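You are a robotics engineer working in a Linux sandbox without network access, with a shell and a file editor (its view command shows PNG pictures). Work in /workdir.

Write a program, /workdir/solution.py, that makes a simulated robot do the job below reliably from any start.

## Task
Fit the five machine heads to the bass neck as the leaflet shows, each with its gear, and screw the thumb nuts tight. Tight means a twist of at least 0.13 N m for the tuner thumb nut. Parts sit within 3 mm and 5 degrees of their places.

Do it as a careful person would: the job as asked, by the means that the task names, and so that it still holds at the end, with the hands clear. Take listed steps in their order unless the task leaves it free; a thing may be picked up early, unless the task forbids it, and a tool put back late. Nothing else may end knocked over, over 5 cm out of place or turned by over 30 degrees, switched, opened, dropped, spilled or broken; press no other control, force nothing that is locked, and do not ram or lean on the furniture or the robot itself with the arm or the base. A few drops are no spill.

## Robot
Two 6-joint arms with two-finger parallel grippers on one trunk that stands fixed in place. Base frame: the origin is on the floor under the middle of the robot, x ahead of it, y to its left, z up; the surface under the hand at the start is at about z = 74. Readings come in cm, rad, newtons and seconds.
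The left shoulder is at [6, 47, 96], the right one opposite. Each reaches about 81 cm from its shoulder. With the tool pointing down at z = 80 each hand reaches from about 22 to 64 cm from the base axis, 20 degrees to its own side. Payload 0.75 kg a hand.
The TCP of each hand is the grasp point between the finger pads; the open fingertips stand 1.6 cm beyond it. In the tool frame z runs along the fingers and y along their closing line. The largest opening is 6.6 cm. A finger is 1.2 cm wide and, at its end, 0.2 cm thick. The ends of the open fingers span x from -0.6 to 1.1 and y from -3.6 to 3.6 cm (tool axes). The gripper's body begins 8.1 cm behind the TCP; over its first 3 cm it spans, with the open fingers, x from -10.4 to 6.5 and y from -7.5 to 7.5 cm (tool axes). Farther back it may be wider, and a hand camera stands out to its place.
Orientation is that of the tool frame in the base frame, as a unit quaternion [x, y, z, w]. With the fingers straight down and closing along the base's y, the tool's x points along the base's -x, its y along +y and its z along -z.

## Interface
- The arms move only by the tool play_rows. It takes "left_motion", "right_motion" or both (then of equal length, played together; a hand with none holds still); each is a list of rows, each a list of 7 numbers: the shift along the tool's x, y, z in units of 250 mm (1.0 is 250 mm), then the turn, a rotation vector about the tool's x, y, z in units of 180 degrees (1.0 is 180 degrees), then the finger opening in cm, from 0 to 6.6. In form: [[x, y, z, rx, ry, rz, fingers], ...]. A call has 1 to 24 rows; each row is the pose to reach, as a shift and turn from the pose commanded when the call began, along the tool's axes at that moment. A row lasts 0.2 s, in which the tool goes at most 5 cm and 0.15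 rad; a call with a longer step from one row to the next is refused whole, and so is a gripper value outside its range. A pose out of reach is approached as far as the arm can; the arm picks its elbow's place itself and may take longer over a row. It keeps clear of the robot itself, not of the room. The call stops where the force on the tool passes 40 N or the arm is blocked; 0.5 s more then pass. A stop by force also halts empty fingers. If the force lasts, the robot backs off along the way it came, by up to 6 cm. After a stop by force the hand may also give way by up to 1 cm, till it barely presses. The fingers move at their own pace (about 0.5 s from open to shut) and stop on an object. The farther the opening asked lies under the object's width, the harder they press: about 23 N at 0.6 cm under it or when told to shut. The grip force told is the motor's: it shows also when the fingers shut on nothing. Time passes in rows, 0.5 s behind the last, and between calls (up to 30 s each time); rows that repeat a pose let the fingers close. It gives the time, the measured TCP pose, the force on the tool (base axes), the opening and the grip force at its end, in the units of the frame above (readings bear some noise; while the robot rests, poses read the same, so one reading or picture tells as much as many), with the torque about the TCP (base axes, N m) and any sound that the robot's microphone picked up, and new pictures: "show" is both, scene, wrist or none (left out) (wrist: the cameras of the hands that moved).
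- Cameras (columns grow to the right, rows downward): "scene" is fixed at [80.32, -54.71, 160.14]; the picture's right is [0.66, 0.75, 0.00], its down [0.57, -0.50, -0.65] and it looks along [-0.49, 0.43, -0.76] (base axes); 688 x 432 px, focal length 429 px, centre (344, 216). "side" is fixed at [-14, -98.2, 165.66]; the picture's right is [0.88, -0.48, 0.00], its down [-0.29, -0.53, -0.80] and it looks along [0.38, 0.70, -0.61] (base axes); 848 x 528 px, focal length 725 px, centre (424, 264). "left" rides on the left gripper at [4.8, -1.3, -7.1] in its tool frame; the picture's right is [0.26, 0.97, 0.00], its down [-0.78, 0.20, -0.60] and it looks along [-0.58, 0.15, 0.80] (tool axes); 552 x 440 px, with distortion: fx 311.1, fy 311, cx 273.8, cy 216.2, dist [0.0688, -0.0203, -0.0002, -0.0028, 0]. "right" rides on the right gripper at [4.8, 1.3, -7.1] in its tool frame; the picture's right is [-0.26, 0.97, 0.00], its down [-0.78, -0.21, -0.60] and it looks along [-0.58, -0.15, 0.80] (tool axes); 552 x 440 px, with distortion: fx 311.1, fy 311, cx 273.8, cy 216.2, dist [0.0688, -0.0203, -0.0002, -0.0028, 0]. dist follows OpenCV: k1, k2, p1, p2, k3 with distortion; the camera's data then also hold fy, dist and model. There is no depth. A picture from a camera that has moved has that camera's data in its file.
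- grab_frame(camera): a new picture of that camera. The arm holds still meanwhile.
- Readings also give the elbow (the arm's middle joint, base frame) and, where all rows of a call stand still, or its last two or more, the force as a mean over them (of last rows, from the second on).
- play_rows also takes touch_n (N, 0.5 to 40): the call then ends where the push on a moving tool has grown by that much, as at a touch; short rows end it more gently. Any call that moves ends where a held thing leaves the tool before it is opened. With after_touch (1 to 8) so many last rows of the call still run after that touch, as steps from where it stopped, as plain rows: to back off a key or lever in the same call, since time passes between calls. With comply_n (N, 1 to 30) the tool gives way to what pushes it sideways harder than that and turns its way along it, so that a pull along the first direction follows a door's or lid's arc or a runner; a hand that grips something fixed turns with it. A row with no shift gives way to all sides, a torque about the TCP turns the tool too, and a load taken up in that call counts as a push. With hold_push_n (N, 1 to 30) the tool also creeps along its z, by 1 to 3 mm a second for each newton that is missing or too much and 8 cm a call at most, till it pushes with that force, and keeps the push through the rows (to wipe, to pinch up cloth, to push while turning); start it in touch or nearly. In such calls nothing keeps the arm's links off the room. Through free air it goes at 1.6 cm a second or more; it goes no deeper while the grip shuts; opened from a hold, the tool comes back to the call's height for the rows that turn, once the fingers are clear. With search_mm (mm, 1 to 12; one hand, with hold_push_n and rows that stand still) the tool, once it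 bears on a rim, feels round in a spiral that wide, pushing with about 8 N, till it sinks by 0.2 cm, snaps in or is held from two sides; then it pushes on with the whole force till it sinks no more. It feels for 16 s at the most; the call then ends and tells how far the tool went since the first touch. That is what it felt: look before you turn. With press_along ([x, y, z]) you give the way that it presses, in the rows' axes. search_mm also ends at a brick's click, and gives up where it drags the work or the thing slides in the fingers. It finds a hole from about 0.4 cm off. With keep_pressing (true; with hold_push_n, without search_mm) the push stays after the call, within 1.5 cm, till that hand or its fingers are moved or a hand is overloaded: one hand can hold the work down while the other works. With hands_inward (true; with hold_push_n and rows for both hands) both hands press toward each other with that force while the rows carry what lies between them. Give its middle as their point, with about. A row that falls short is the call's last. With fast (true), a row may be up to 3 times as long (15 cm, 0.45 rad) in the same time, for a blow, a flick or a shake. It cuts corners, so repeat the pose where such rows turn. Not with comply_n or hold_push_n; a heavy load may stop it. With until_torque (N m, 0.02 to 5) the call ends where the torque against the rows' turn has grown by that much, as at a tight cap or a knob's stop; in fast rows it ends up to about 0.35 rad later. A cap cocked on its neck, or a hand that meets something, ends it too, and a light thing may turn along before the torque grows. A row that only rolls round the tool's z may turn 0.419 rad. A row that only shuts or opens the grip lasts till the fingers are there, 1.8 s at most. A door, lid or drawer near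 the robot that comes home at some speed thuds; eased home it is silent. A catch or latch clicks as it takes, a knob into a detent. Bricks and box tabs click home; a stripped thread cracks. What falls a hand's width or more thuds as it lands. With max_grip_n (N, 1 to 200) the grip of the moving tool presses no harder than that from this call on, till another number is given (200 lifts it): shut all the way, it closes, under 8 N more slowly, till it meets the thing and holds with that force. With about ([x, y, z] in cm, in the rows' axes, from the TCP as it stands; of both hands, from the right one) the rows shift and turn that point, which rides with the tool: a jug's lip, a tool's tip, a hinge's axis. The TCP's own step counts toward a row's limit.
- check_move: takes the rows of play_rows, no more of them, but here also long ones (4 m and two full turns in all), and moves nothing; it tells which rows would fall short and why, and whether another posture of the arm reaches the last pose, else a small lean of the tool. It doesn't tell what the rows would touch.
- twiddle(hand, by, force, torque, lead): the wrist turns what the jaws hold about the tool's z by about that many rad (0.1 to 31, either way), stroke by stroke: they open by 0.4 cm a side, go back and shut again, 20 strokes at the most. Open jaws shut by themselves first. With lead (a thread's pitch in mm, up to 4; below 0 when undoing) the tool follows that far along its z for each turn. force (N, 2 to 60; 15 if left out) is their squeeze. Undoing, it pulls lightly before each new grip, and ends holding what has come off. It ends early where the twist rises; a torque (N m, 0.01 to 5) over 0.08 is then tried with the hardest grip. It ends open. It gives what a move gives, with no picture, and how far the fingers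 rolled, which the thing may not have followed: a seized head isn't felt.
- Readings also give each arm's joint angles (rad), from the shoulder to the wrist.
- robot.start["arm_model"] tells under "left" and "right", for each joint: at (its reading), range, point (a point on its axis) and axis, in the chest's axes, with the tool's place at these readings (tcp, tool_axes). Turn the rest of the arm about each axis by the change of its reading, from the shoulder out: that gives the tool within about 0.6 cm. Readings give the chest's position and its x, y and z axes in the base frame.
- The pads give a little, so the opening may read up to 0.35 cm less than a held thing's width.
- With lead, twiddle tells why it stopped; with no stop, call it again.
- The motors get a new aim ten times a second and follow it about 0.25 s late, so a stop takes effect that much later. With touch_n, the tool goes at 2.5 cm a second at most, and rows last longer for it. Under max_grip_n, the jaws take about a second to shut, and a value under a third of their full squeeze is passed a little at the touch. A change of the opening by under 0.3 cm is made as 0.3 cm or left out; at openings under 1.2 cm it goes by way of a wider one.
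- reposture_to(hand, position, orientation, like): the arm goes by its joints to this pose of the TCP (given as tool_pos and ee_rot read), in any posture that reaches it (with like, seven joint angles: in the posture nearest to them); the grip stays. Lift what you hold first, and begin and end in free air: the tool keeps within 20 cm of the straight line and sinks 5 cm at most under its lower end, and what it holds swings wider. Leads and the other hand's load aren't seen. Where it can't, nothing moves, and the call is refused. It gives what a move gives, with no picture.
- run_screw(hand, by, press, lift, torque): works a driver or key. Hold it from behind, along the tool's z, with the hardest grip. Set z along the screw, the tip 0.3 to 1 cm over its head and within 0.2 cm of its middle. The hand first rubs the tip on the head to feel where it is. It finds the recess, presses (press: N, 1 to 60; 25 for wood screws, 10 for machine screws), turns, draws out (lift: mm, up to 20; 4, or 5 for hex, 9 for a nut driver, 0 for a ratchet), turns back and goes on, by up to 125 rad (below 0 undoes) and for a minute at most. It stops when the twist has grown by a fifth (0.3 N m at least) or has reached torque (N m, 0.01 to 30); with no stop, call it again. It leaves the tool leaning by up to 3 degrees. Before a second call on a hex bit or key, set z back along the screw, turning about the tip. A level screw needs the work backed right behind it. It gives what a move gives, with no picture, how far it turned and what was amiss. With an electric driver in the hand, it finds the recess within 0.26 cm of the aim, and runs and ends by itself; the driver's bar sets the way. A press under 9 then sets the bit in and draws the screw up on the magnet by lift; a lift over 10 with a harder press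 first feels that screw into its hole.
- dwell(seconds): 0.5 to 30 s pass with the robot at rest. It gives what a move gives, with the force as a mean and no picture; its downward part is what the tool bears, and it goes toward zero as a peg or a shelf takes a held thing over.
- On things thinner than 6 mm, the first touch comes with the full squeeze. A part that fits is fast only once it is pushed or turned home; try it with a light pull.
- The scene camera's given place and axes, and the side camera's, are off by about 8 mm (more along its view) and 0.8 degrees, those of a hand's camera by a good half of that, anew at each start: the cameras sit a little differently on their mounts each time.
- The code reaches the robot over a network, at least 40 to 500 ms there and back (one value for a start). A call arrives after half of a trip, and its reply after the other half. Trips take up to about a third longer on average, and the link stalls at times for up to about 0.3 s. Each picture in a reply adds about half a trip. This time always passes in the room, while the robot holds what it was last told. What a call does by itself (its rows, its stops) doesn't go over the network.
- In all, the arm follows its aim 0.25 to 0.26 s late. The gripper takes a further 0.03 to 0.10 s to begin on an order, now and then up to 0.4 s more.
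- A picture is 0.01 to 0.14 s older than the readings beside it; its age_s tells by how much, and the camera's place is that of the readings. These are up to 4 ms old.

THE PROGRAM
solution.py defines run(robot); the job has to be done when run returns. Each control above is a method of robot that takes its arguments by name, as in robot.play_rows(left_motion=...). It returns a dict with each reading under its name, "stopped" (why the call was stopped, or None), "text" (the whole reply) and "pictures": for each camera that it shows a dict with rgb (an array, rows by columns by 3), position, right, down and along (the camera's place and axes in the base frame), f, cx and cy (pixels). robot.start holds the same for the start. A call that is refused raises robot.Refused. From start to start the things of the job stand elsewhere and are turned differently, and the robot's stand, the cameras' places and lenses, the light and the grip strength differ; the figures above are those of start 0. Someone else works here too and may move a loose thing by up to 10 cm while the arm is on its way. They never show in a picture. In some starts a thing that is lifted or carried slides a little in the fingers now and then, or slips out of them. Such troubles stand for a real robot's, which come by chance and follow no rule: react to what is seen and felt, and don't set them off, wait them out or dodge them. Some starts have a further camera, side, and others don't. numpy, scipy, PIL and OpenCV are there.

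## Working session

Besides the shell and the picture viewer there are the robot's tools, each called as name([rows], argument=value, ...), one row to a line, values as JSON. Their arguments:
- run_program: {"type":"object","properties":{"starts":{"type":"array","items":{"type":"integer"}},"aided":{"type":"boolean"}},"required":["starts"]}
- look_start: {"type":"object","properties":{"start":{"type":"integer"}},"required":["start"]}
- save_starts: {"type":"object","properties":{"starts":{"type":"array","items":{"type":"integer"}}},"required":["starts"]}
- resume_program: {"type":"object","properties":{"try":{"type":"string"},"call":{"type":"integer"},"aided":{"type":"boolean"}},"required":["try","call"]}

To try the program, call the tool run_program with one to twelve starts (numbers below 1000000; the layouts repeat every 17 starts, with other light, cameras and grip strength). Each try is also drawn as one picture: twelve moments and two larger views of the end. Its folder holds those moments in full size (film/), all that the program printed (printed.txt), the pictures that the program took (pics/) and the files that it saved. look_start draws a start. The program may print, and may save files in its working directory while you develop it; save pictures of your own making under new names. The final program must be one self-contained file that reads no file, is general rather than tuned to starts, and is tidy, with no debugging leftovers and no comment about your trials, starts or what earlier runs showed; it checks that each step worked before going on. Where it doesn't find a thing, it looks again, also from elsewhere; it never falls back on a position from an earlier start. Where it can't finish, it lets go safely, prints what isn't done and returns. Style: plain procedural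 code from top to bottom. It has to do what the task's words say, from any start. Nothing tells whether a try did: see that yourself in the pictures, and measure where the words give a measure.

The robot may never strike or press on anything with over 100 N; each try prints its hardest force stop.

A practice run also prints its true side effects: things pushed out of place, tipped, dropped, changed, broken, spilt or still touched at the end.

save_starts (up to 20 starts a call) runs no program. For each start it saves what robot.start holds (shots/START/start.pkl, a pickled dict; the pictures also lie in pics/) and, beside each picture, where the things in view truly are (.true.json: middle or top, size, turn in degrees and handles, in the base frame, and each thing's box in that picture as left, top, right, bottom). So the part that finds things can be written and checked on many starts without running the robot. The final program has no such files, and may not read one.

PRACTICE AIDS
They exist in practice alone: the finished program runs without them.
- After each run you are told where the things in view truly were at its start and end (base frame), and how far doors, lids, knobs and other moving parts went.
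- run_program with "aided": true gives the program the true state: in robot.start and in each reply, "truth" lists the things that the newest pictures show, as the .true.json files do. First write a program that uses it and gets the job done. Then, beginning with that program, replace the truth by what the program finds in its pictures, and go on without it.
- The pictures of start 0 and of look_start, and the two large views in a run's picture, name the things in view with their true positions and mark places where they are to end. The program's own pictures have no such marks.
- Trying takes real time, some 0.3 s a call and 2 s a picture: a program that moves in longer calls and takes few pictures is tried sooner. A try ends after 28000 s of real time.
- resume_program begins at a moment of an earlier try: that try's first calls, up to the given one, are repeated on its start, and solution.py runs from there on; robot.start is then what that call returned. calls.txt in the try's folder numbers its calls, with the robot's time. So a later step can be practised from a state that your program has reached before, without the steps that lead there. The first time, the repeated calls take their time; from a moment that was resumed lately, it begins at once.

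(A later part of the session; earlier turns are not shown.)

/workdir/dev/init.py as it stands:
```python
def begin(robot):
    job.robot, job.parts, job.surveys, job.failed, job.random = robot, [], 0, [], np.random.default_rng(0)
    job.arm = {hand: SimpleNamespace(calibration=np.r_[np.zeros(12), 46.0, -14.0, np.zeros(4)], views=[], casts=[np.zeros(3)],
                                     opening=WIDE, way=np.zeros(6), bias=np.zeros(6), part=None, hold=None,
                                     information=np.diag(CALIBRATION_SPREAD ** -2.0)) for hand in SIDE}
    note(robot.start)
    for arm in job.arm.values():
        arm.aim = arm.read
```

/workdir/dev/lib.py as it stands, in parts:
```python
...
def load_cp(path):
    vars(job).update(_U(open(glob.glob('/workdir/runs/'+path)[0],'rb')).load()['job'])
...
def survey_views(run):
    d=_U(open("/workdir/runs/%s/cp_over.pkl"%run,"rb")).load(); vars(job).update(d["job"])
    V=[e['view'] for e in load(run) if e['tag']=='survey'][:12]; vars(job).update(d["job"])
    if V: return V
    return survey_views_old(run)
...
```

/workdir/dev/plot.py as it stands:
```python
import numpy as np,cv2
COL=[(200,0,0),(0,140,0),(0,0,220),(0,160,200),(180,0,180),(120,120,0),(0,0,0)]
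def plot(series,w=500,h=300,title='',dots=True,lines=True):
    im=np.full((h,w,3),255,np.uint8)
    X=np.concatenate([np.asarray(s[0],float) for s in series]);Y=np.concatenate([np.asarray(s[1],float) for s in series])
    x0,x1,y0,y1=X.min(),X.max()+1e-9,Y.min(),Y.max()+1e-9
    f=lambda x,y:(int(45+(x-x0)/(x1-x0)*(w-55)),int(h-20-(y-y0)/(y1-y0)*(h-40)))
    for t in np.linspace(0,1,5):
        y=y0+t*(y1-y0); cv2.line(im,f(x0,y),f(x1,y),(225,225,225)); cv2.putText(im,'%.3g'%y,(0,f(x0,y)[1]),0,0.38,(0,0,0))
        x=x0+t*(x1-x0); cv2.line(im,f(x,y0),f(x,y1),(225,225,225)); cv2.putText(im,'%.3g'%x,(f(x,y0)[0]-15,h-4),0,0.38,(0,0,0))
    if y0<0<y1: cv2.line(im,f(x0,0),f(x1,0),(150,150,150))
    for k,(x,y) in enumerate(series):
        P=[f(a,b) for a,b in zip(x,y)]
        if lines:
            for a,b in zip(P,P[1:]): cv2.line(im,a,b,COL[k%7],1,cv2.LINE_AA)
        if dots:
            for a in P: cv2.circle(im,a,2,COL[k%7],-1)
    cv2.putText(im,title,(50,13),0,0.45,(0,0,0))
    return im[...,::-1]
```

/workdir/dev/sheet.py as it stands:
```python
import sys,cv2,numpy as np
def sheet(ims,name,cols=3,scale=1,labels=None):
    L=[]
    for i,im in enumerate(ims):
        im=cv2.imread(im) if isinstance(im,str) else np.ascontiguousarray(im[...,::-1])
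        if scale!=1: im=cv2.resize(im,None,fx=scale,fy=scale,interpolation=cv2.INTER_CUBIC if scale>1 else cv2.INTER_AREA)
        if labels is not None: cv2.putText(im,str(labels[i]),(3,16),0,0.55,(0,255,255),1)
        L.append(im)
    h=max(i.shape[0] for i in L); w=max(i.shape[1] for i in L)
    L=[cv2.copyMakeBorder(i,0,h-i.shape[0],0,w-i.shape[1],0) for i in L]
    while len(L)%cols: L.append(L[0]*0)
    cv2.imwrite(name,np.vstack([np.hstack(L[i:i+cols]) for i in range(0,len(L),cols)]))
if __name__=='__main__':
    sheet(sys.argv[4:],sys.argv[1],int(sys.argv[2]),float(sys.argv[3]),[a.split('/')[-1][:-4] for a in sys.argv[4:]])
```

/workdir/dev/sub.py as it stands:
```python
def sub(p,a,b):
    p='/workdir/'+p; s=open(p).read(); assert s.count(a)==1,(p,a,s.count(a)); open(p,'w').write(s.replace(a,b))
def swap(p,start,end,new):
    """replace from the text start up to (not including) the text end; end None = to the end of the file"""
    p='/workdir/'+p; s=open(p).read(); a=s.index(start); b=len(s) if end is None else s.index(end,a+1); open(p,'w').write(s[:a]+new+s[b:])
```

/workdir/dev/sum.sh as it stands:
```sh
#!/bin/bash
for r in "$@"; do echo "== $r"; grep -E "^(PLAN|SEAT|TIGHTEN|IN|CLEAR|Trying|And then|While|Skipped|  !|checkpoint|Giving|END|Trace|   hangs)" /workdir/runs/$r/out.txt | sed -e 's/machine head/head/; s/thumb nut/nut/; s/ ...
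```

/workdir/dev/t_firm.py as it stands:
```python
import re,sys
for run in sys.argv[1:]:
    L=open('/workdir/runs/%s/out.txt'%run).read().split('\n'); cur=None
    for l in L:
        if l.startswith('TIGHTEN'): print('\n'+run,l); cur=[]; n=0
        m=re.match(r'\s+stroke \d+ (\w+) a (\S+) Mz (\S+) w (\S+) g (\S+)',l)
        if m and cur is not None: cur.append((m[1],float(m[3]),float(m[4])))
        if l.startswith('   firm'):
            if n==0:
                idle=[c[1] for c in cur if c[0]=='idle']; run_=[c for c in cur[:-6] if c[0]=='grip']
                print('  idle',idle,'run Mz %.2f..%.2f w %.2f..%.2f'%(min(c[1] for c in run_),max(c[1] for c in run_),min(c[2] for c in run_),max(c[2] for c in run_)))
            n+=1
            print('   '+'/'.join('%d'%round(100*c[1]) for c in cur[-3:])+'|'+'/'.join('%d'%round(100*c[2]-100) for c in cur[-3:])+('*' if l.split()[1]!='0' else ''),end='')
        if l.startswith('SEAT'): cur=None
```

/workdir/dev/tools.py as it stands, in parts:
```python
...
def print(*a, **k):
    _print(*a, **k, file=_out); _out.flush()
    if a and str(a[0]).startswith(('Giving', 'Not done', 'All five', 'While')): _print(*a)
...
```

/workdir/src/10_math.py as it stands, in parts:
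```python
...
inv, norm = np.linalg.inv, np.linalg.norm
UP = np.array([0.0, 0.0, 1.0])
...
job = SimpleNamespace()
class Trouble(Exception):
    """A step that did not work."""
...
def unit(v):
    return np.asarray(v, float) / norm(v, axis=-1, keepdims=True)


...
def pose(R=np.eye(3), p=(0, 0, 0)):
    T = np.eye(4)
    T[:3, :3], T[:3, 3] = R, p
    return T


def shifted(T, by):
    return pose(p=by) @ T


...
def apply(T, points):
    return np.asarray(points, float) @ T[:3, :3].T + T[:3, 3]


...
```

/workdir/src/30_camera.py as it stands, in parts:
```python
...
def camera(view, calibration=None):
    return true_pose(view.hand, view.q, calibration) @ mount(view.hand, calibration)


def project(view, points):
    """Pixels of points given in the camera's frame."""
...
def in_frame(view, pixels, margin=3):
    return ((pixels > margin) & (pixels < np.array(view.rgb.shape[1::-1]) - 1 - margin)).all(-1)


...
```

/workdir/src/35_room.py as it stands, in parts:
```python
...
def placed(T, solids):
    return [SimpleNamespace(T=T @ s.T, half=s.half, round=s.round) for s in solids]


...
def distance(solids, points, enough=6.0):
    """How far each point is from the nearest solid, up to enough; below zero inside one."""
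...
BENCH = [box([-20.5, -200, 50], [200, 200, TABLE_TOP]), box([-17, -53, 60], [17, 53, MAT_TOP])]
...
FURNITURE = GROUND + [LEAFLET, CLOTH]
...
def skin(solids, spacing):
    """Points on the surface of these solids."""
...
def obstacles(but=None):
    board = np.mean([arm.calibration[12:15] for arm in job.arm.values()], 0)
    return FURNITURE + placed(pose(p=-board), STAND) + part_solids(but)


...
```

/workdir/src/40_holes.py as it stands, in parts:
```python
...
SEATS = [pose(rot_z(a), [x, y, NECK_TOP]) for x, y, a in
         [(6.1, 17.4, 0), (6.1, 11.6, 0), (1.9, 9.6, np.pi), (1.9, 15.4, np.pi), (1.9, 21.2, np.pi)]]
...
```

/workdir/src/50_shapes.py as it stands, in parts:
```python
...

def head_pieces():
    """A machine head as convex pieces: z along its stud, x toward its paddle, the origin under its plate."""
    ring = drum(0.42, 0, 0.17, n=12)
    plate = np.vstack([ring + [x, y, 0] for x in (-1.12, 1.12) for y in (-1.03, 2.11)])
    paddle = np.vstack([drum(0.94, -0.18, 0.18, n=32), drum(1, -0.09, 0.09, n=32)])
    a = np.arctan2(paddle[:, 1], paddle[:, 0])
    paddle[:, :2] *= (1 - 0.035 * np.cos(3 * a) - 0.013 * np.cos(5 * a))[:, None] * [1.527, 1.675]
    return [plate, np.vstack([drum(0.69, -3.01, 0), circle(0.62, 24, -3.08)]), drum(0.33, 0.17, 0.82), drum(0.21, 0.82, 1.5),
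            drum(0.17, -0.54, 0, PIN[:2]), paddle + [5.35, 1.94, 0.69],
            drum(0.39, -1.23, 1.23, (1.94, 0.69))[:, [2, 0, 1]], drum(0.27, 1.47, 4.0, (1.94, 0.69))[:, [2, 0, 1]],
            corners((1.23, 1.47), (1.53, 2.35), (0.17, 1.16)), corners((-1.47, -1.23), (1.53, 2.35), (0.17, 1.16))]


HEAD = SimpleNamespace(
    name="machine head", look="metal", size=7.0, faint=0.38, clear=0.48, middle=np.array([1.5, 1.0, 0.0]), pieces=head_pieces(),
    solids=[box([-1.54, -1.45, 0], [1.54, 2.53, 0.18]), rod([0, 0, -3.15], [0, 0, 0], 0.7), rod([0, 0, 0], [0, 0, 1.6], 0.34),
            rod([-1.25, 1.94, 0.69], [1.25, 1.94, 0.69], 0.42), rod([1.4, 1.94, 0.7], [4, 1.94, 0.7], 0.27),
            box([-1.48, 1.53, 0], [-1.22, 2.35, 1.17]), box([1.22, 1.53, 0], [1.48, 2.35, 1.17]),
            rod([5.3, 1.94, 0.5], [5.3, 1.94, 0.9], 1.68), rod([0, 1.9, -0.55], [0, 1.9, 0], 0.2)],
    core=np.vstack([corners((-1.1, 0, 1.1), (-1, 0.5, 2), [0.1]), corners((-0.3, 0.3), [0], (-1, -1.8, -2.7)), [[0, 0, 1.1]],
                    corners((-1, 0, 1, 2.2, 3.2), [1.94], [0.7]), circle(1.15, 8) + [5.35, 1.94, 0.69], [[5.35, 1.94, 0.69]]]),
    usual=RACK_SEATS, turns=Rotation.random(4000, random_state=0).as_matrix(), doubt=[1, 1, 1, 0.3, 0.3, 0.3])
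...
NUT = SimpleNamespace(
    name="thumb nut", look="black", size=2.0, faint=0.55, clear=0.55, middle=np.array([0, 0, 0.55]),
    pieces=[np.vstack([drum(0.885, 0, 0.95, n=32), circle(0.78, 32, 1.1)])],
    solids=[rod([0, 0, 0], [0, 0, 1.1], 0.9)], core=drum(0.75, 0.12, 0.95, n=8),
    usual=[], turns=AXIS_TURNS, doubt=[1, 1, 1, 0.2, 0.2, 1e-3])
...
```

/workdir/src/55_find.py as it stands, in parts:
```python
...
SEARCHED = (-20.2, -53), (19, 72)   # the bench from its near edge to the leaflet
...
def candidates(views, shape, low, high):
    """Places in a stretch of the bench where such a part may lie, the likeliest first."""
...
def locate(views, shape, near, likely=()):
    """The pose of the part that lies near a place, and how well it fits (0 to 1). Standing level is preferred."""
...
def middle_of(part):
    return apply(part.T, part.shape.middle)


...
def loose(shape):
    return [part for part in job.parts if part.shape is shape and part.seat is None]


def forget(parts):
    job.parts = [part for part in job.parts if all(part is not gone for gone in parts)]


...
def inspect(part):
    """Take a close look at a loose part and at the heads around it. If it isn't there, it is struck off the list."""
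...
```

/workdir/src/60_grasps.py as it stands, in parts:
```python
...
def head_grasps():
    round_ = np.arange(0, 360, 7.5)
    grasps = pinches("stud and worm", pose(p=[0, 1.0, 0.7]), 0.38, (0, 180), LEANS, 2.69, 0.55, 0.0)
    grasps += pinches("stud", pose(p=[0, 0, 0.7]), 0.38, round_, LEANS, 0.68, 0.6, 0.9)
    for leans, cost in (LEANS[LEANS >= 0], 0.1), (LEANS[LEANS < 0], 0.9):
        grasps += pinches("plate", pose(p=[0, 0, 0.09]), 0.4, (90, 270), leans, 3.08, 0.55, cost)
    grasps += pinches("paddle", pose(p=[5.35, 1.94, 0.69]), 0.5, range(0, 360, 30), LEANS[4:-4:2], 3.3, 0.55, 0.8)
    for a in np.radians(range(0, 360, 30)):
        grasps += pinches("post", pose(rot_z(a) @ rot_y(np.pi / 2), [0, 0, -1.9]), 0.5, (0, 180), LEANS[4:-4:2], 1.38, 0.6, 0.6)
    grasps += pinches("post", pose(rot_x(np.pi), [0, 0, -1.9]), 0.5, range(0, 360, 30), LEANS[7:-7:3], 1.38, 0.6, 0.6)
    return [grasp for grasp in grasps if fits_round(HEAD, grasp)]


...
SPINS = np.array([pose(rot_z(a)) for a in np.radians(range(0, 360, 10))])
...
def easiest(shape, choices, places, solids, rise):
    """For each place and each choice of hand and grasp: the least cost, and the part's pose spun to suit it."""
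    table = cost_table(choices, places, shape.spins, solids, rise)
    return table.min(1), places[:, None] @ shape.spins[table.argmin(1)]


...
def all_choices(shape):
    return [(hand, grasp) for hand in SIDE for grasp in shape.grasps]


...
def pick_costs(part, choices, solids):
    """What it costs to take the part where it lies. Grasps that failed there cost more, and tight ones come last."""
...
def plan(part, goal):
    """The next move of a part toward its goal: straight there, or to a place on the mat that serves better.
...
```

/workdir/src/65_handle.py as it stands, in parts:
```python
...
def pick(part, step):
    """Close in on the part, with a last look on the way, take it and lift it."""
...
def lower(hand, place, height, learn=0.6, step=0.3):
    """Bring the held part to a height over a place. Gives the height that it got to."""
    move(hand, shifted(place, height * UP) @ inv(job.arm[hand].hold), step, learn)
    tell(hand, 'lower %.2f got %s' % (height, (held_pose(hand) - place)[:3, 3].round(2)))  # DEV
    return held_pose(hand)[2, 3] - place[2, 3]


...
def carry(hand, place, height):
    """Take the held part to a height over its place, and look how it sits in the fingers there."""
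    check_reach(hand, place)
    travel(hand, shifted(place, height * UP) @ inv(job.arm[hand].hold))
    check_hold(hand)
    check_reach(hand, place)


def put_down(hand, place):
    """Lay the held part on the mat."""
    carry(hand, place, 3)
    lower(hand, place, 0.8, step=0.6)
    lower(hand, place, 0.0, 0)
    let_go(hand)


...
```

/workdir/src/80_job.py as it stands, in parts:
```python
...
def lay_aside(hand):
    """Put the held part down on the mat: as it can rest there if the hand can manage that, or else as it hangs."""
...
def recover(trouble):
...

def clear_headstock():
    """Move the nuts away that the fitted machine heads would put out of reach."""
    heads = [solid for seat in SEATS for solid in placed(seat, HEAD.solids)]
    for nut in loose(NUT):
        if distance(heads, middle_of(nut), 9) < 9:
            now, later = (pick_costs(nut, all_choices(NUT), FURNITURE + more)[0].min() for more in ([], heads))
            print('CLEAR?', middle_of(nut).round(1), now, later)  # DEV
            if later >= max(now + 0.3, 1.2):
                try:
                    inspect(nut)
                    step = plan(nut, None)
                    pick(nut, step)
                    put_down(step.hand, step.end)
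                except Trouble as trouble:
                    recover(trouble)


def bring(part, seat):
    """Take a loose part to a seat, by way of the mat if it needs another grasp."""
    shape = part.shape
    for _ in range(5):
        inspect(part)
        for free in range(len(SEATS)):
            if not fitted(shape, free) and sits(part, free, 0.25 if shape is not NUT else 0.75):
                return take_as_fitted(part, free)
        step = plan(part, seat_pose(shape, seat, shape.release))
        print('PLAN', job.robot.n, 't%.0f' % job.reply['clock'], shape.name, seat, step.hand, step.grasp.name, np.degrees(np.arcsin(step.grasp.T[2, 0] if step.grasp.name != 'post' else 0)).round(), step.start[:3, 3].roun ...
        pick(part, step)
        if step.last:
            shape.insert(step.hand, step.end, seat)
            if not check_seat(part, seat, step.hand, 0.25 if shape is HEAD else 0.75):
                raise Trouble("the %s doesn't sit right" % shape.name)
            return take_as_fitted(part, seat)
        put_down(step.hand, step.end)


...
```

```bash
cd /workdir; dev/sum.sh 048_start12 | grep -v -E "^SEAT|hangs" | head -62; python3 dev/t_firm.py 048_start12 048_start29 | head -30
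```

```text
== 048_start12
checkpoint over call 72 clock 147.6
CLEAR? [10.3 5.4 76. ] inf inf
Trying again: no hand can get hold of the nut
PLAN 89 t226 head 0 right stud 50 [-10.5 24.5 77.6] tilt 57 [ 6.1 17.4 79.2] 3.26 q 0.84
Trying again: the head doesn't go in
PLAN 203 t422 head 0 right stud 50 [-19.5 30.2 76.7] tilt 78 [ 6.1 17.4 79.2] 3.41 q 0.72
IN head after 1 [ 0.05 -0.12 2.75]
PLAN 246 t503 head 1 right stud -41 [-13.5 3.9 77.6] tilt 57 [ 6.1 11.6 79.2] 2.38 q 0.82
IN head after 0 [-0.12 -0.11 2.29]
PLAN 282 t594 head 2 left plate 62 [-17.1 44. 77. ] tilt 34 [-7.8 29.1 77.5] 4.75 q 0.92
PLAN 307 t657 head 2 right stud 41 [-7.9 29.3 77.6] tilt 57 [ 1.8 9.6 79.2] 3.08 q 0.75
Trying again: the right arm can't go straight there
PLAN 320 t700 head 2 right stud -41 [-7.8 29.4 77.6] tilt 57 [ 1.8 9.6 79.2] 3.28 q 0.76
 ! 334 play_rows right joints allow a turn about the tool's z of: [1.92, -4.014] | stopped in row 11 (right hand): the held thing left the t
Trying again: the right hand was stopped: stopped in row 11 (right hand): the held thing left the tool; the commanded pose is now the measur
PLAN 348 t776 head 2 right stud -41 [-0.2 20.9 80.7] tilt 74 [ 1.8 9.6 79.2] 3.23 q 0.78
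IN head after 0 [ 0.03 -0.04 2.38]
PLAN 388 t874 head 3 left stud 46 [-7.5 56.5 76.2] tilt 57 [ 1.8 15.4 79.2] 2.56 q 0.83
Trying again: the head sits too crooked in the fingers
PLAN 413 t934 head 3 left stud 46 [-7.9 26.7 77.6] tilt 57 [ 1.8 15.4 79.2] 2.56 q 0.89
Trying again: the head sits too crooked in the fingers
PLAN 436 t992 head 3 left stud 62 [ 9.9 62.3 76.2] tilt 58 [-10.2 20.9 77.5] 6.28 q 0.79
PLAN 463 t1055 head 3 left stud 46 [-10.1 20.8 77.6] tilt 57 [ 1.8 15.4 79.2] 2.69 q 0.89
Trying again: the fingers missed the head
PLAN 481 t1096 head 3 left stud -46 [-10.1 20.8 77.6] tilt 57 [ 1.8 15.4 79.2] 2.91 q 0.88
IN head after 0 [0.07 0.07 2.42]
PLAN 523 t1200 head 4 left stud 35 [-12.5 26.6 77.5] tilt 57 [ 1.8 21.3 79.2] 2.16 q 0.91
Trying again: the head sits too crooked in the fingers
Skipped a view: the left hand's camera can't get a view
Trying again: no head lies where one was seen
PLAN 594 t1373 head 4 left stud 41 [-12.5 25.9 77.5] tilt 57 [ 1.8 21.3 79.2] 2.24 q 0.91
Trying again: the fingers missed the head
PLAN 612 t1416 head 4 left stud -41 [-12.4 25.7 77.5] tilt 57 [ 1.8 21.3 79.2] 2.24 q 0.89
Trying again: the head has slipped in the fingers
PLAN 639 t1488 head 4 left stud -41 [-11.7 25.9 77.5] tilt 57 [ 1.8 21.3 79.2] 2.24 q 0.89
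IN head after 2 [0.04 0.1 2.57]
checkpoint metal call 686 clock 1578.3
PLAN 696 t1609 gear 0 right rim -50 [-6.2 -3.5 76. ] tilt 0 [ 6.2 17.4 80.2] 1.71 q 0.60
IN gear after 0 [-0.05 0.04 0.07]
PLAN 733 t1686 gear 1 right rim 41 [-6.1 -9.1 76. ] tilt 0 [ 6.2 11.6 80.2] 0.55 q 0.79
IN gear after 0 [ 0.04 -0.02 -0.21]
PLAN 771 t1765 gear 2 right rim 28 [ -6.1 -14.7 76. ] tilt 0 [ 1.8 9.7 80.2] 0.29 q 0.76
IN gear after 0 [-0.09 -0.05 -0.12]
PLAN 809 t1835 gear 3 right rim 41 [ -6.1 -20.3 76. ] tilt 0 [ 1.9 15.4 80.2] 0.51 q 0.87
IN gear after 0 [ 0.03 0.09 -0.18]
PLAN 847 t1906 gear 4 right rim -50 [ -6. -25.9 76. ] tilt 0 [ 1.9 21.2 80.2] 1.15 q 0.83
IN gear after 0 [ 0.07 -0.11 0.03]
checkpoint brass call 877 clock 1961.1
Trying again: no hand can get hold of the nut
PLAN 890 t1988 nut 0 right rim -50 [-2.2 -5.8 75.3] tilt 0 [ 6.2 17.4 80.6] 3.24 q 0.89
IN nut after 0 [ 0.09 -0.03 0.26]
TIGHTEN 940 t2082 0 right lean -52 half 0.26 cost 2.73
Trying again: the nut doesn't get tight
TIGHTEN 1137 t2441 0 left lean -52 half 0.26 cost 2.83
Trying again: the nut doesn't get tight
TIGHTEN 1303 t2760 0 right lean -52 half 0.26 cost 2.73
checkpoint nut0 call 1336 clock 2825.7
Trying again: no hand can get hold of the nut
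PLAN 1348 t2850 nut 1 right rim -46 [-16.1 -13.3 75.3] tilt 0 [ 6.2 11.6 80.6] 1.39 q 0.88
IN nut after 0 [-0.01 0.04 0.1 ]
TIGHTEN 1397 t2956 1 right lean -46 half 0.44 cost 1.08

048_start12 TIGHTEN 940 t2082 0 right lean -52.0 half 0.26 cost 2.73
  idle [-0.02, 0.1, 0.06, 0.11] run Mz 0.10..0.16 w 1.60..1.67
   12/12/10|67/67/67   12/3/15|67/60/60   12/8/12|67/67/67   7/8/5|67/67/63   9/7/10|60/60/60   13/8/13|67/67/67   9/5/14|60/60/60   9/7/9|67/67/67   12/9/0|60/60/60   11/6/14|67/67/67   8/6/12|63/60/60   11/6/12|67/67/67   12/6/12|60/60/60   10/12/12|67/67/67   12/10/12|63/60/60   9/8/16|67/67/67   0/5/11|60/60/60   13/5/17|67/67/67   15/8/11|60/60/60   11/9/15|67/67/67   10/12/13|60/60/60   12/4/11|67/67/67   10/7/16|60/60/60   12/10/12|67/67/67   8/4/11|67/60/60   11/6/13|67/67/67   10/9/11|67/67/67   12/0/10|60/60/60   12/5/11|67/67/67   9/8/13|60/60/60   5/6/10|67/67/67   12/8/12|60/60/60   15/9/14|67/67/67   10/6/11|60/60/60   12/10/16|67/67/67   8/4/15|60/60/60   9/0/12|67/67/67   12/13/10|60/60/60   10/9/14|67/67/67   13/4/8|67/67/60
048_start12 TIGHTEN 1137 t2441 0 left lean -52.0 half 0.26 cost 2.83Traceback (most recent call last):
  File "/workdir/dev/t_firm.py", line 11, in <module>
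    print('  idle',idle,'run Mz %.2f..%.2f w %.2f..%.2f'%(min(c[1] for c in run_),max(c[1] for c in run_),min(c[2] for c in run_),max(c[2] for c in run_)))
                                                          ~~~^^^^^^^^^^^^^^^^^^^^
ValueError: min() iterable argument is empty
```

```bash
cd /workdir; sed -i "s/    print('  idle',idle,'run Mz/    if run_: print('  idle',idle,'run Mz/" dev/t_firm.py; python3 dev/t_firm.py 048_start12 048_start29 | awk '{ if (length($0)>330) print "   ..." substr($0,length($0)-230); else print }' | head -34; dev/sum.sh 048_start29 | grep -E "^(Trying|And|While|checkpoint|TIGHT)" | head -24; ls -la --time-style=full-iso runs/048_start12/ | head -8
```

```text
048_start12 TIGHTEN 940 t2082 0 right lean -52.0 half 0.26 cost 2.73
  idle [-0.02, 0.1, 0.06, 0.11] run Mz 0.10..0.16 w 1.60..1.67
   .../60/60   12/5/11|67/67/67   9/8/13|60/60/60   5/6/10|67/67/67   12/8/12|60/60/60   15/9/14|67/67/67   10/6/11|60/60/60   12/10/16|67/67/67   8/4/15|60/60/60   9/0/12|67/67/67   12/13/10|60/60/60   10/9/14|67/67/67   13/4/8|67/67/60
048_start12 TIGHTEN 1137 t2441 0 left lean -52.0 half 0.26 cost 2.83
   ...|67/67/67   7/8/14|60/60/60   10/11/3|67/67/67   9/6/11|56/56/56   7/9/10|67/67/67   7/8/13|56/56/56   7/8/13|67/63/63   9/7/14|60/56/56   7/1/13|67/67/67   9/12/13|60/60/60   10/7/8|63/63/63   7/10/20|60/56/56*   13/4/16|67/56/56*
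048_start12 TIGHTEN 1303 t2760 0 right lean -52.0 half 0.26 cost 2.73
   9/16/26|60/60/60*   11/6/29|67/60/60*   15/4/28|67/60/56*
048_start12 TIGHTEN 1397 t2956 1 right lean -46.0 half 0.44 cost 1.08
  idle [0.13, 0.14, 0.1, 0.1] run Mz -0.01..0.17 w 1.56..1.60
   9/13/16|60/56/56   10/15/18|60/60/60   10/8/18|60/60/60   16/13/15|60/60/60   14/12/15|60/60/60   16/20/35|60/60/60   28/8/35|63/63/60
048_start12 TIGHTEN 1517 t3267 1 right lean -48.0 half 0.52 cost 1.23
   43/13/16|60/67/60*   16/41/11|60/60/60*   48/12/10|60/67/60*
048_start12 TIGHTEN 1597 t3442 2 right lean -41.0 half 0.79 cost 0.42
  idle [0.14, 0.1, 0.06, 0.1] run Mz 0.12..0.20 w 1.60..1.60
   8/4/15|67/67/67   7/13/12|67/67/67   14/9/10|63/60/60   4/11/11|60/60/60   9/12/8|56/56/56   10/15/38|56/60/60*   28/10/17|63/67/60*   32/8/16|63/67/56*
048_start12 TIGHTEN 1744 t3823 3 right lean -41.0 half 0.44 cost 0.89
  idle [0.16, 0.1, 0.09, 0.04] run Mz 0.01..0.19 w 1.56..1.60
   11/4/8|60/60/60   13/14/18|56/56/56   12/7/14|60/60/60   10/11/25|60/60/60   30/28/17|60/63/63   11/36/8|60/63/56*   10/30/10|60/63/67*   13/35/20|60/60/52*
048_start29 TIGHTEN 852 t1817 0 right lean -52.0 half 0.26 cost 2.68
  idle [0.14, 0.09, 0.08, 0.13] run Mz -0.03..0.16 w 1.59..1.69
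   ...59/59   11/7/12|59/59/59   12/8/10|66/66/66   13/9/13|59/59/59   15/12/12|59/59/59   15/7/12|66/66/66   10/8/16|59/59/59   12/7/15|66/66/66   9/6/11|64/59/59   8/11/9|59/59/59   11/4/11|66/66/66   6/5/13|59/59/59   12/7/11|59/59/59
048_start29 TIGHTEN 1098 t2282 0 left lean -52.0 half 0.26 cost 2.79
   11/10/22|61/61/59   4/13/19|59/56/56   8/10/24|64/56/56*   6/11/21|59/56/56   11/21/10|56/56/48   21/10/10|56/48/51
048_start29 TIGHTEN 1140 t2369 0 right lean -50.0 half 0.26 cost 2.80
   14/24/35|59/59/59   10/8/27|66/59/59*   11/6/24|66/59/59*   16/5/27|66/59/59*
048_start29 TIGHTEN 1238 t2571 1 right lean -46.0 half 0.52 cost 1.08
  idle [0.05, 0.11, 0.07, 0.16] run Mz 0.00..0.29 w 1.59..1.69
   34/13/4|61/66/56*   31/13/22|64/66/56*   13/22/38|66/56/59*
048_start29 TIGHTEN 1384 t2942 2 right lean -41.0 half 0.79 cost 0.43
  idle [0.04, 0.06, 0.06, 0.13] run Mz 0.13..0.22 w 1.59..1.59
   ...   12/7/10|59/59/59   13/11/13|59/59/59   2/9/13|59/59/59   12/9/15|59/56/56   9/9/13|59/59/59   12/8/13|59/59/59   10/7/2|59/59/59   10/8/12|59/59/59   13/10/12|59/56/56   13/18/23|56/56/61*   24/7/30|66/64/61*   32/8/30|64/66/59*
048_start29 TIGHTEN 1612 t3436 3 right lean -41.0 half 0.44 cost 0.88
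  idle [0.12, 0.14, 0.04, 0.11] run Mz 0.01..0.18 w 1.56..1.69
checkpoint over call 71 clock 130.5
Trying again: no head lies where one was seen
Trying again: the right hand's camera can't get a view
Trying again: no head lies where one was seen
Trying again: the right hand was stopped: stopped in row 7 (right hand): the held thing left the tool; the commanded pose is now the measure
Trying again: the head sits too crooked in the fingers
Trying again: the head has slipped in the fingers
Trying again: the right hand's camera can't get a view
Trying again: the right hand's camera can't get a view
checkpoint metal call 585 clock 1297.0
checkpoint brass call 784 clock 1678.8
Trying again: no nut lies where one was seen
TIGHTEN 852 t1817 0 right lean -52 half 0.26 cost 2.68
Trying again: the nut doesn't get tight
TIGHTEN 1098 t2282 0 left lean -52 half 0.26 cost 2.79
Trying again: the left hand was stopped: stopped in row 5 (left hand): the held thing left the tool; the commanded pose is now the measured 
TIGHTEN 1140 t2369 0 right lean -50 half 0.26 cost 2.80
checkpoint nut0 call 1176 clock 2439.2
Trying again: no nut lies where one was seen
TIGHTEN 1238 t2571 1 right lean -46 half 0.52 cost 1.08
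checkpoint nut1 call 1329 clock 2822.7
Trying again: no nut lies where one was seen
TIGHTEN 1384 t2942 2 right lean -41 half 0.79 cost 0.43
checkpoint nut2 call 1547 clock 3285.9
total 41332
drwxr-xr-x  4 agent agent     4096 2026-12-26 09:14:41.982262114 +0000 .
drwxr-xr-x 97 agent agent     4096 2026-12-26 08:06:11.006446733 +0000 ..
-rw-r--r--  1 agent agent    48901 1970-01-01 00:00:00.000000000 +0000 calls.txt
-rw-r--r--  1 agent agent  1480114 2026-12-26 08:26:01.958624959 +0000 cp_brass.pkl
-rw-r--r--  1 agent agent  1478380 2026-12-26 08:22:45.891784136 +0000 cp_metal.pkl
-rw-r--r--  1 agent agent  1480751 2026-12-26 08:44:46.135289855 +0000 cp_nut0.pkl
-rw-r--r--  1 agent agent  1481332 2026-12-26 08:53:48.445154584 +0000 cp_nut1.pkl
```

```bash
cd /workdir; python3 - <<'EOF'
import sys; sys.path.insert(0,'dev')
from sub import sub, swap
J='src/80_job.py'
swap(J,'def clear_headstock():','def bring(','''def reach_cost(nut, solids):
    return pick_costs(nut, all_choices(NUT), solids)[0].min()


def paddle_poses(nut, way):
    """Poses of a machine head in which its paddle hangs behind the nut, with its face toward it."""
    facing = [np.stack([-UP, np.cross(z, -UP), z], 1) for z in (way, -way)]
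    middle = middle_of(nut) - 1.6 * way + 1.45 * UP
    return np.array([pose(R, middle - R @ PADDLE) for face in facing for R in face @ SPINS[np.r_[-6:7], :3, :3]])


def plan_shove(nut, later):
    """The machine head, the grasp, the head's pose and the shift that best push a nut to where a hand can take it."""
    choices, heads, best = all_choices(HEAD), loose(HEAD), (np.inf, None, None, None)
    picks = [pick_costs(head, choices, obstacles(head))[0] for head in heads]
    solids, body = obstacles(nut), skin(HEAD.solids, 0.7)
    for way, length in ((way, length) for way in circle(1, 16) for length in (5, 8)):
        shifts = np.linspace(0, length, length + 1)[:, None] * way
        if distance(solids[len(BENCH):], middle_of(nut) + shifts[2:]).min() < 1.3:
            continue
        there = reach_cost(SimpleNamespace(shape=NUT, T=shifted(nut.T, shifts[-1])), solids + later) + 0.05 * length
        starts = [T for T in paddle_poses(nut, way) if there < best[0] and
                  distance(solids[len(BENCH):], apply(T, body) + np.vstack([shifts, UP, 2 * UP, 3 * UP])[:, None]).min() > 0.4]
        if starts and heads:
            costs = np.max([easiest(HEAD, choices, shifted(np.array(starts), by), solids, 3)[0] for by in shifts[[0, length // 2, -1]]], 0)
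            total = there + costs + np.array(picks)[:, None]
            head, start, k = np.unravel_index(total.argmin(), total.shape)
            if total.min() < best[0]:
                best = total.min(), heads[head], SimpleNamespace(hand=choices[k][0], grasp=choices[k][1], end=starts[start]), shifts[-1]
    if np.isinf(best[0]):
        raise Trouble("the thumb nut can't be pushed anywhere")
    print('SHOVE', job.robot.n, best[0], best[2].hand, best[2].grasp.name, middle_of(best[1]).round(1), best[2].end[:3, 3].round(1), best[3].round(1))  # DEV
    return best[1:]


def shove(nut, later):
    """Push a nut that no hand can get at over the mat, with the paddle of a machine head."""
    head, step, shift = plan_shove(nut, later)
    inspect(head)
    step.start = head.T
    if np.isinf(pick_costs(head, [(step.hand, step.grasp)], obstacles(head))[0][0]):
        raise Trouble("the machine head lies otherwise than it seemed")
    pick(head, step)
    carry(step.hand, step.end, 3)
    for share, height in (0, 1), (0, 0), (0.5, 0), (1, 0), (0.9, 3):
        lower(step.hand, shifted(step.end, share * shift), height)
    nut.T = shifted(nut.T, shift - 0.55 * unit(shift))
    lay_aside(step.hand)


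def free_nuts():
    """Move the nuts that are out of reach, and those that the fitted machine heads would put out of reach."""
    later = [solid for seat in SEATS for solid in placed(seat, HEAD.solids)]
    for _ in range(5):
        for nut in loose(NUT):
            now, then = reach_cost(nut, FURNITURE), reach_cost(nut, FURNITURE + later)
            print('CLEAR?', middle_of(nut).round(1), now, then)  # DEV
            if then >= max(now + 0.3, 1.2):
                try:
                    inspect(nut)
                    if np.isinf(reach_cost(nut, FURNITURE)):
                        shove(nut, later)
                    else:
                        step = plan(nut, None)
                        pick(nut, step)
                        put_down(step.hand, step.end)
                    inspect(nut)
                except Trouble as trouble:
                    recover(trouble)


''')
sub(J,"    clear_headstock()\n","    free_nuts()\n")
sub('src/50_shapes.py','def head_pieces():','PADDLE = np.array([5.35, 1.94, 0.69])\n\n\ndef head_pieces():')
sub('src/50_shapes.py','paddle + [5.35, 1.94, 0.69],','paddle + PADDLE,')
sub('src/50_shapes.py','circle(1.15, 8) + [5.35, 1.94, 0.69], [[5.35, 1.94, 0.69]]]),','circle(1.15, 8) + PADDLE, PADDLE]),')
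sub('src/60_grasps.py','pose(p=[5.35, 1.94, 0.69])','pose(p=PADDLE)')
EOF
cat > /tmp/s.py <<'EOF'
exec(open('/workdir/dev/lib.py').read())
for run in ('048_start12','048_start29'):
    load_cp(run+'/cp_over.pkl'); job.robot=SimpleNamespace(n=0); job.neck=np.zeros(3)
    later = [solid for seat in SEATS for solid in placed(seat, HEAD.solids)]
    for p in job.parts: print(p.shape.look,middle_of(p).round(1),round(p.quality,2),end='; ')
    print()
    for nut in loose(NUT):
        t0=time.process_time(); now=reach_cost(nut,FURNITURE); print(middle_of(nut).round(1),now,reach_cost(nut,FURNITURE+later),'%.1f s'%(time.process_time()-t0))
        if np.isinf(now):
            h,s,sh=plan_shove(nut,later); print('%.1f s'%(time.process_time()-t0)); print(s.end.round(2)); print((s.end@s.grasp.T).round(2))
EOF
python3 /tmp/s.py
```

```text
metal [-15.4  43.9  76.4] 0.9; metal [11.1 61.1 75.6] 0.9; metal [-5.9 56.  75.7] 0.9; metal [-10.6  26.1  76.8] 0.83; metal [-19.3  31.7  76. ] 0.64; brass [ -6.  -14.6  76.5] 0.87; brass [-6.1 -3.5 76.6] 0.86; brass [-6.1 -9.  76.5] 0.82; brass [ -6.1 -20.2  76.5] 0.79; brass [ -6.1 -25.9  76.5] 0.77; black [-16.2 -13.3  75.9] 0.78; black [-13.3 -31.2  75.9] 0.78; black [-2.3 -5.8 75.9] 0.78; black [-15.4 -17.7  75.9] 0.76; black [10.3  5.4 76. ] 0.57; 
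[-16.2 -13.3  75.9] 6.040377709681798e-08 6.040377709681798e-08 0.3 s
[-13.3 -31.2  75.9] 6.026657200508546e-08 6.026657200508546e-08 0.2 s
[-2.3 -5.8 75.9] 6.064673661598796e-08 6.064673661598796e-08 0.2 s
[-15.4 -17.7  75.9] 5.963060019653632e-08 5.963060019653632e-08 0.3 s
[10.3  5.4 76. ] inf inf 0.2 sTraceback (most recent call last):
  File "/tmp/s.py", line 10, in <module>
    h,s,sh=plan_shove(nut,later); print('%.1f s'%(time.process_time()-t0)); print(s.end.round(2)); print((s.end@s.grasp.T).round(2))
           ~~~~~~~~~~^^^^^^^^^^^
  File "/workdir/src/80_job.py", line 130, in plan_shove
    raise Trouble("the thumb nut can't be pushed anywhere")
Trouble: the thumb nut can't be pushed anywhere
```

```bash
cd /workdir; cat > /tmp/s2.py <<'EOF'
exec(open('/workdir/dev/lib.py').read())
load_cp('048_start12/cp_over.pkl'); job.robot=SimpleNamespace(n=0); job.neck=np.zeros(3)
later = [solid for seat in SEATS for solid in placed(seat, HEAD.solids)]
nut=loose(NUT)[-1]; print(nut.T.round(2))
choices, heads = all_choices(HEAD), loose(HEAD)
picks = np.array([pick_costs(head, choices, obstacles(head))[0] for head in heads])
solids, body = obstacles(nut), skin(HEAD.solids, 0.7)
for way in circle(1,16):
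  for length in (5,8):
    shifts = np.linspace(0, length, length + 1)[:, None] * way
    d=distance(solids[len(BENCH):], middle_of(nut) + shifts[2:]).min()
    there = reach_cost(SimpleNamespace(shape=NUT, T=shifted(nut.T, shifts[-1])), solids + later)
    if d<1.3 or np.isinf(there): continue
    PP=paddle_poses(nut,way); ds=np.array([distance(solids[len(BENCH):], apply(T, body) + np.vstack([shifts, UP, 2 * UP, 3 * UP])[:, None]).min() for T in PP])
    print(way.round(1),length,round(d,1),round(there,2),ds.round(1))
    C=np.array([easiest(HEAD, choices, shifted(PP, by), solids, 3)[0] for by in shifts[[0, length // 2, -1]]])
    print('   ',np.isfinite(C[0]).sum(1),np.isfinite(C.max(0)+picks.min(0)).sum(1))
EOF
python3 /tmp/s2.py
```

```text
[[ 0.53  0.7   0.48 10.01]
 [-0.32  0.69 -0.65  5.81]
 [-0.78  0.19  0.59 75.65]
 [ 0.    0.    0.    1.  ]]
```

```bash
cd /workdir; sed -i 's/nut=loose(NUT)\[-1\]; print(nut.T.round(2))/nut=loose(NUT)[-1]; nut.T=pose(p=[10.2,5.5,75.3])/' /tmp/s2.py; python3 /tmp/s2.py;  cat >> /tmp/s2.py <<'EOF'
for y in np.arange(8,-12,-2.):
    print(y,[round(reach_cost(SimpleNamespace(shape=NUT, T=pose(p=[x,y,75.3])), solids + later),1) for x in range(9,17)])
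EOF
python3 /tmp/s2.py | tail -10
```

```text
[-0. -1.  0.] 5 2.6 2.08 [ 0.3  0.3  0.3  0.2  0.3  0.2  0.3  0.2  0.2 -0.3 -0.7 -0.8 -1.  -0.5 -0.1  0.1  0.2  0.2  0.2  0.3  0.2  0.3  0.2  0.3  0.3  0.1]
    [ 4 21 26 34 41 47 60 47 40 17  0  0  0 13  9  8  9  5  7  3  4  4  0  0  0  0] [ 0  0 19 32 41 40 32  9  7  0  0  0  0  0  0  0  0  0  0  0  0  0  0  0  0  0]
[-0. -1.  0.] 8 2.6 1.61 [ 0.3  0.3  0.3  0.2  0.3  0.2  0.3  0.2  0.2 -0.3 -0.7 -0.9 -1.3 -0.5 -0.1  0.1  0.2  0.2  0.2  0.3  0.2  0.3  0.2  0.3  0.3  0.1]
    [ 4 21 26 34 41 47 60 47 40 17  0  0  0 13  9  8  9  5  7  3  4  4  0  0  0  0] [ 0  0 19 32 41 40 33  8  7  0  0  0  0  0  0  0  0  0  0  0  0  0  0  0  0  0]
[ 0.4 -0.9  0. ] 5 3.9 1.72 [ 0.1  0.1  0.1  0.   0.1  0.   0.   0.   0.  -0.3 -0.7 -0.9 -1.1 -0.5 -0.3 -0.  -0.   0.   0.   0.   0.   0.   0.  -0.3 -0.7 -0.8]
    [ 0  2 10 13 17 23 27 27 30 27  0  0  0 13  8  7  2  6  4  0  3  0  0  0  0  0] [ 0  0  0  6 10 15 18  6  1  0  0  0  0  0  0  0  0  0  0  0  0  0  0  0  0  0]
[ 0.4 -0.9  0. ] 8 3.9 0.94 [-0.5  0.1  0.1  0.   0.1  0.   0.   0.   0.  -0.3 -0.7 -0.9 -1.2 -0.5 -0.3 -0.  -0.   0.   0.   0.   0.  -0.1 -0.8 -1.4 -1.8 -2. ]
    [ 0  2 10 13 17 23 27 27 30 27  0  0  0 13  8  7  2  6  4  0  3  0  0  0  0  0] [ 0  0  0  4  6 10 13  6  1  0  0  0  0  0  0  0  0  0  0  0  0  0  0  0  0  0]
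8.0 [np.float64(inf), np.float64(inf), np.float64(inf), np.float64(inf), np.float64(inf), np.float64(inf), np.float64(inf), np.float64(inf)]
6.0 [np.float64(inf), np.float64(inf), np.float64(inf), np.float64(inf), np.float64(inf), np.float64(inf), np.float64(inf), np.float64(inf)]
4.0 [np.float64(inf), np.float64(inf), np.float64(inf), np.float64(inf), np.float64(inf), np.float64(inf), np.float64(inf), np.float64(inf)]
2.0 [np.float64(3.1), np.float64(2.8), np.float64(2.3), np.float64(2.8), np.float64(3.0), np.float64(inf), np.float64(inf), np.float64(inf)]
0.0 [np.float64(3.5), np.float64(2.1), np.float64(1.6), np.float64(1.7), np.float64(1.6), np.float64(3.2), np.float64(inf), np.float64(inf)]
-2.0 [np.float64(3.0), np.float64(2.5), np.float64(1.3), np.float64(1.3), np.float64(0.8), np.float64(2.3), np.float64(inf), np.float64(inf)]
-4.0 [np.float64(1.8), np.float64(1.0), np.float64(0.4), np.float64(0.7), np.float64(0.5), np.float64(0.8), np.float64(3.0), np.float64(inf)]
-6.0 [np.float64(1.1), np.float64(0.2), np.float64(0.2), np.float64(0.3), np.float64(0.3), np.float64(0.5), np.float64(1.6), np.float64(inf)]
-8.0 [np.float64(1.0), np.float64(0.2), np.float64(0.2), np.float64(0.2), np.float64(0.3), np.float64(0.5), np.float64(1.4), np.float64(inf)]
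-10.0 [np.float64(1.0), np.float64(0.2), np.float64(0.1), np.float64(0.2), np.float64(0.2), np.float64(0.3), np.float64(1.2), np.float64(2.4)]
```

```bash
cd /workdir; python3 - <<'EOF'
import sys; sys.path.insert(0,'dev')
from sub import sub, swap
J='src/80_job.py'
sub(J,'''    middle = middle_of(nut) - 1.6 * way + 1.45 * UP
    return np.array([pose(R, middle - R @ PADDLE) for face in facing for R in face @ SPINS[np.r_[-6:7], :3, :3]])
''','''    middles = [middle_of(nut) - 1.6 * way + 1.45 * UP + aside * np.cross(way, UP) for aside in (-0.35, 0.35)]
    return [pose(R, middle - R @ PADDLE) for middle in middles for face in facing for R in face @ SPINS[np.r_[-6:7:2], :3, :3]]
''')
sub(J,"for length in (5, 8))","for length in (5, 8, 11))")
EOF
sed -i 's/        t0=time.process_time(); now/        nut.T=pose(p=[*middle_of(nut)[:2],75.3]); t0=time.process_time(); now/' /tmp/s.py; python3 /tmp/s.py | grep -v "e-08"
```

```text
metal [-15.4  43.9  76.4] 0.9; metal [11.1 61.1 75.6] 0.9; metal [-5.9 56.  75.7] 0.9; metal [-10.6  26.1  76.8] 0.83; metal [-19.3  31.7  76. ] 0.64; brass [ -6.  -14.6  76.5] 0.87; brass [-6.1 -3.5 76.6] 0.86; brass [-6.1 -9.  76.5] 0.82; brass [ -6.1 -20.2  76.5] 0.79; brass [ -6.1 -25.9  76.5] 0.77; black [-16.2 -13.3  75.9] 0.78; black [-13.3 -31.2  75.9] 0.78; black [-2.3 -5.8 75.9] 0.78; black [-15.4 -17.7  75.9] 0.76; black [10.3  5.4 76. ] 0.57; 
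[10.3  5.4 75.8] inf inf 0.2 s
SHOVE 0 3.325943805354639 right stud [-10.6  26.1  76.8] [10.6  7.7 83. ] [ -0. -11.   0.]
4.8 s
[[-0.34  0.94 -0.   10.63]
 [ 0.   -0.   -1.    7.74]
 [-0.94 -0.34  0.   82.99]
 [ 0.    0.    0.    1.  ]]
[[ 0.45 -0.77  0.46  9.94]
 [-0.72  0.    0.69  6.21]
 [-0.53 -0.64 -0.55 83.81]
 [ 0.    0.    0.    1.  ]]
metal [11.1 61.1 75.6] 0.91; metal [-15.4  43.8  76.5] 0.89; metal [-5.9 56.  75.6] 0.85; metal [-10.5  26.1  77.2] 0.72; metal [11.4 33.9 80.1] 0.42; metal [  6.2 -12.8  76.6] 0.5; brass [ -6.1 -20.2  76.5] 0.82; brass [ -6.1 -25.9  76.5] 0.82; brass [-6.1 -3.5 76.6] 0.81; brass [-6.1 -9.1 76.5] 0.8; brass [ -6.1 -14.7  77. ] 0.53; black [-16.2 -13.3  75.9] 0.83; black [-13.3 -31.2  75.9] 0.81; black [-15.4 -17.7  75.9] 0.79; black [-2.2 -5.8 75.9] 0.77; black [ 1.2 -2.5 76.3] 0.67; 
[ 1.2 -2.5 75.8] inf inf 0.4 sTraceback (most recent call last):
  File "/tmp/s.py", line 10, in <module>
    h,s,sh=plan_shove(nut,later); print('%.1f s'%(time.process_time()-t0)); print(s.end.round(2)); print((s.end@s.grasp.T).round(2))
           ~~~~~~~~~~^^^^^^^^^^^
  File "/workdir/src/80_job.py", line 130, in plan_shove
    raise Trouble("the thumb nut can't be pushed anywhere")
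Trouble: the thumb nut can't be pushed anywhere
```

```bash
cd /workdir; cat > /tmp/s3.py <<'EOF'
exec(open('/workdir/dev/lib.py').read())
ims=[]
for run in ('048_start29','048_start12'):
    V=survey_views(run); c=np.array([10.2,5.5,75.85])
    forget(loose(NUT))
    for v in V:
        l=apply(inv(camera(v)),c); px=project(v,l)
        if l[2]>3 and in_frame(v,px,10):
            x,y=px.astype(int); im=np.pad(v.rgb,((60,60),(60,60),(0,0)))[y:y+120,x:x+120]; ims.append(cv2.resize(im,None,fx=2,fy=2,interpolation=cv2.INTER_CUBIC)); print(run,camera(v)[:3,3].round(),v.hand)
    for p in candidates(V,NUT,*SEARCHED)[:14]:
        T,q=locate(V,NUT,p); print('  ',p.round(1),round(q,2),None if T is None else apply(T,NUT.middle).round(1))
    if run=='048_start29': pass
sheet(ims,'v/a.png',6)
EOF
python3 /tmp/s3.py; dev/sum.sh 048_start29 | grep -E "^(Trying|Skipped)" | tail -22 | sort | uniq -c
```

```text
048_start29 [-18.  -4. 104.] right
048_start29 [-17. -11. 106.] right
048_start29 [ -3. -13. 103.] right
048_start29 [ -4.   2. 103.] right
048_start29 [  3.  34. 102.] left
048_start29 [ -9.  28. 105.] left
   [-13.3 -31.1  75.9] 0.81 [-13.3 -31.2  75.9]
   [-16.3 -13.4  75.9] 0.82 [-16.2 -13.3  75.9]
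   [-15.4 -17.6  75.9] 0.79 [-15.4 -17.7  75.9]
   [-2.2 -5.9 75.9] 0.76 [-2.2 -5.8 75.9]
   [ 1.7 -2.9 75.9] 0.67 [ 1.2 -2.5 76.3]
   [10.4  5.5 75.9] 0.55 [10.3  5.4 76. ]
   [ 1.7  3.1 75.9] 0.47 [ 0.9  3.  77.2]
   [  0.8 -37.7  76.6] 0.54 [  0.3 -38.7  76.9]
   [  1.1 -23.   75.9] 0.64 [  0.7 -23.5  76.7]
   [ -0.1 -43.7  78.7] 0.74 [ -0.4 -41.7  80.4]
   [  1.1 -27.2  75.9] 0.64 [  0.6 -27.5  76.7]
   [  0.8 -30.5  75.9] 0.64 [  0.5 -29.2  76.7]
   [  1.4 -15.5  75.9] 0.61 [  0.8 -16.6  76.6]
   [  0.8 -33.8  75.9] 0.66 [  0.5 -32.2  76.7]
048_start12 [-18.  -3. 105.] right
048_start12 [-17. -11. 106.] right
048_start12 [ -2. -12. 104.] right
048_start12 [ -4.   2. 103.] right
048_start12 [  3.  34. 101.] left
048_start12 [ -9.  28. 105.] left
   [-13.3 -31.1  75.9] 0.78 [-13.3 -31.2  75.9]
   [-2.2 -5.9 75.9] 0.78 [-2.3 -5.8 75.9]
   [-16.3 -13.4  75.9] 0.78 [-16.2 -13.3  75.9]
   [-15.4 -17.6  75.9] 0.76 [-15.4 -17.7  75.9]
   [10.4  5.5 75.9] 0.56 [10.3  5.4 76. ]
   [ 2.   2.8 75.9] 0.21 [ 1.2  2.4 75.9]
   [ 1.7 -2.6 75.9] 0.45 [ 1.2 -2.5 76.3]
   [-20.2  30.4  74.5] 0.43 [-20.   31.   75.4]
   [  1.7 -16.1  75.9] 0.15 [  1.3 -16.1  75.9]
   [  1.7 -12.8  75.9] 0.13 [  1.3 -12.6  75.9]
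   [  1.4 -21.5  75.9] 0.13 [  0.6 -21.4  75.9]
   [ 1.7 -4.7 75.9] 0.32 [ 2.  -3.3 75.5]
   [  1.7 -17.6  75.9] 0.14 [  1.2 -17.7  75.9]
   [  1.4 -24.2  75.9] 0.17 [  1.  -24.3  75.9]
      3 Skipped a view: the left hand's camera can't get a view
      7 Skipped a view: the right hand's camera can't get a view
      6 Trying again: no hand can get hold of the nut
      6 Trying again: no nut lies where one was seen
```

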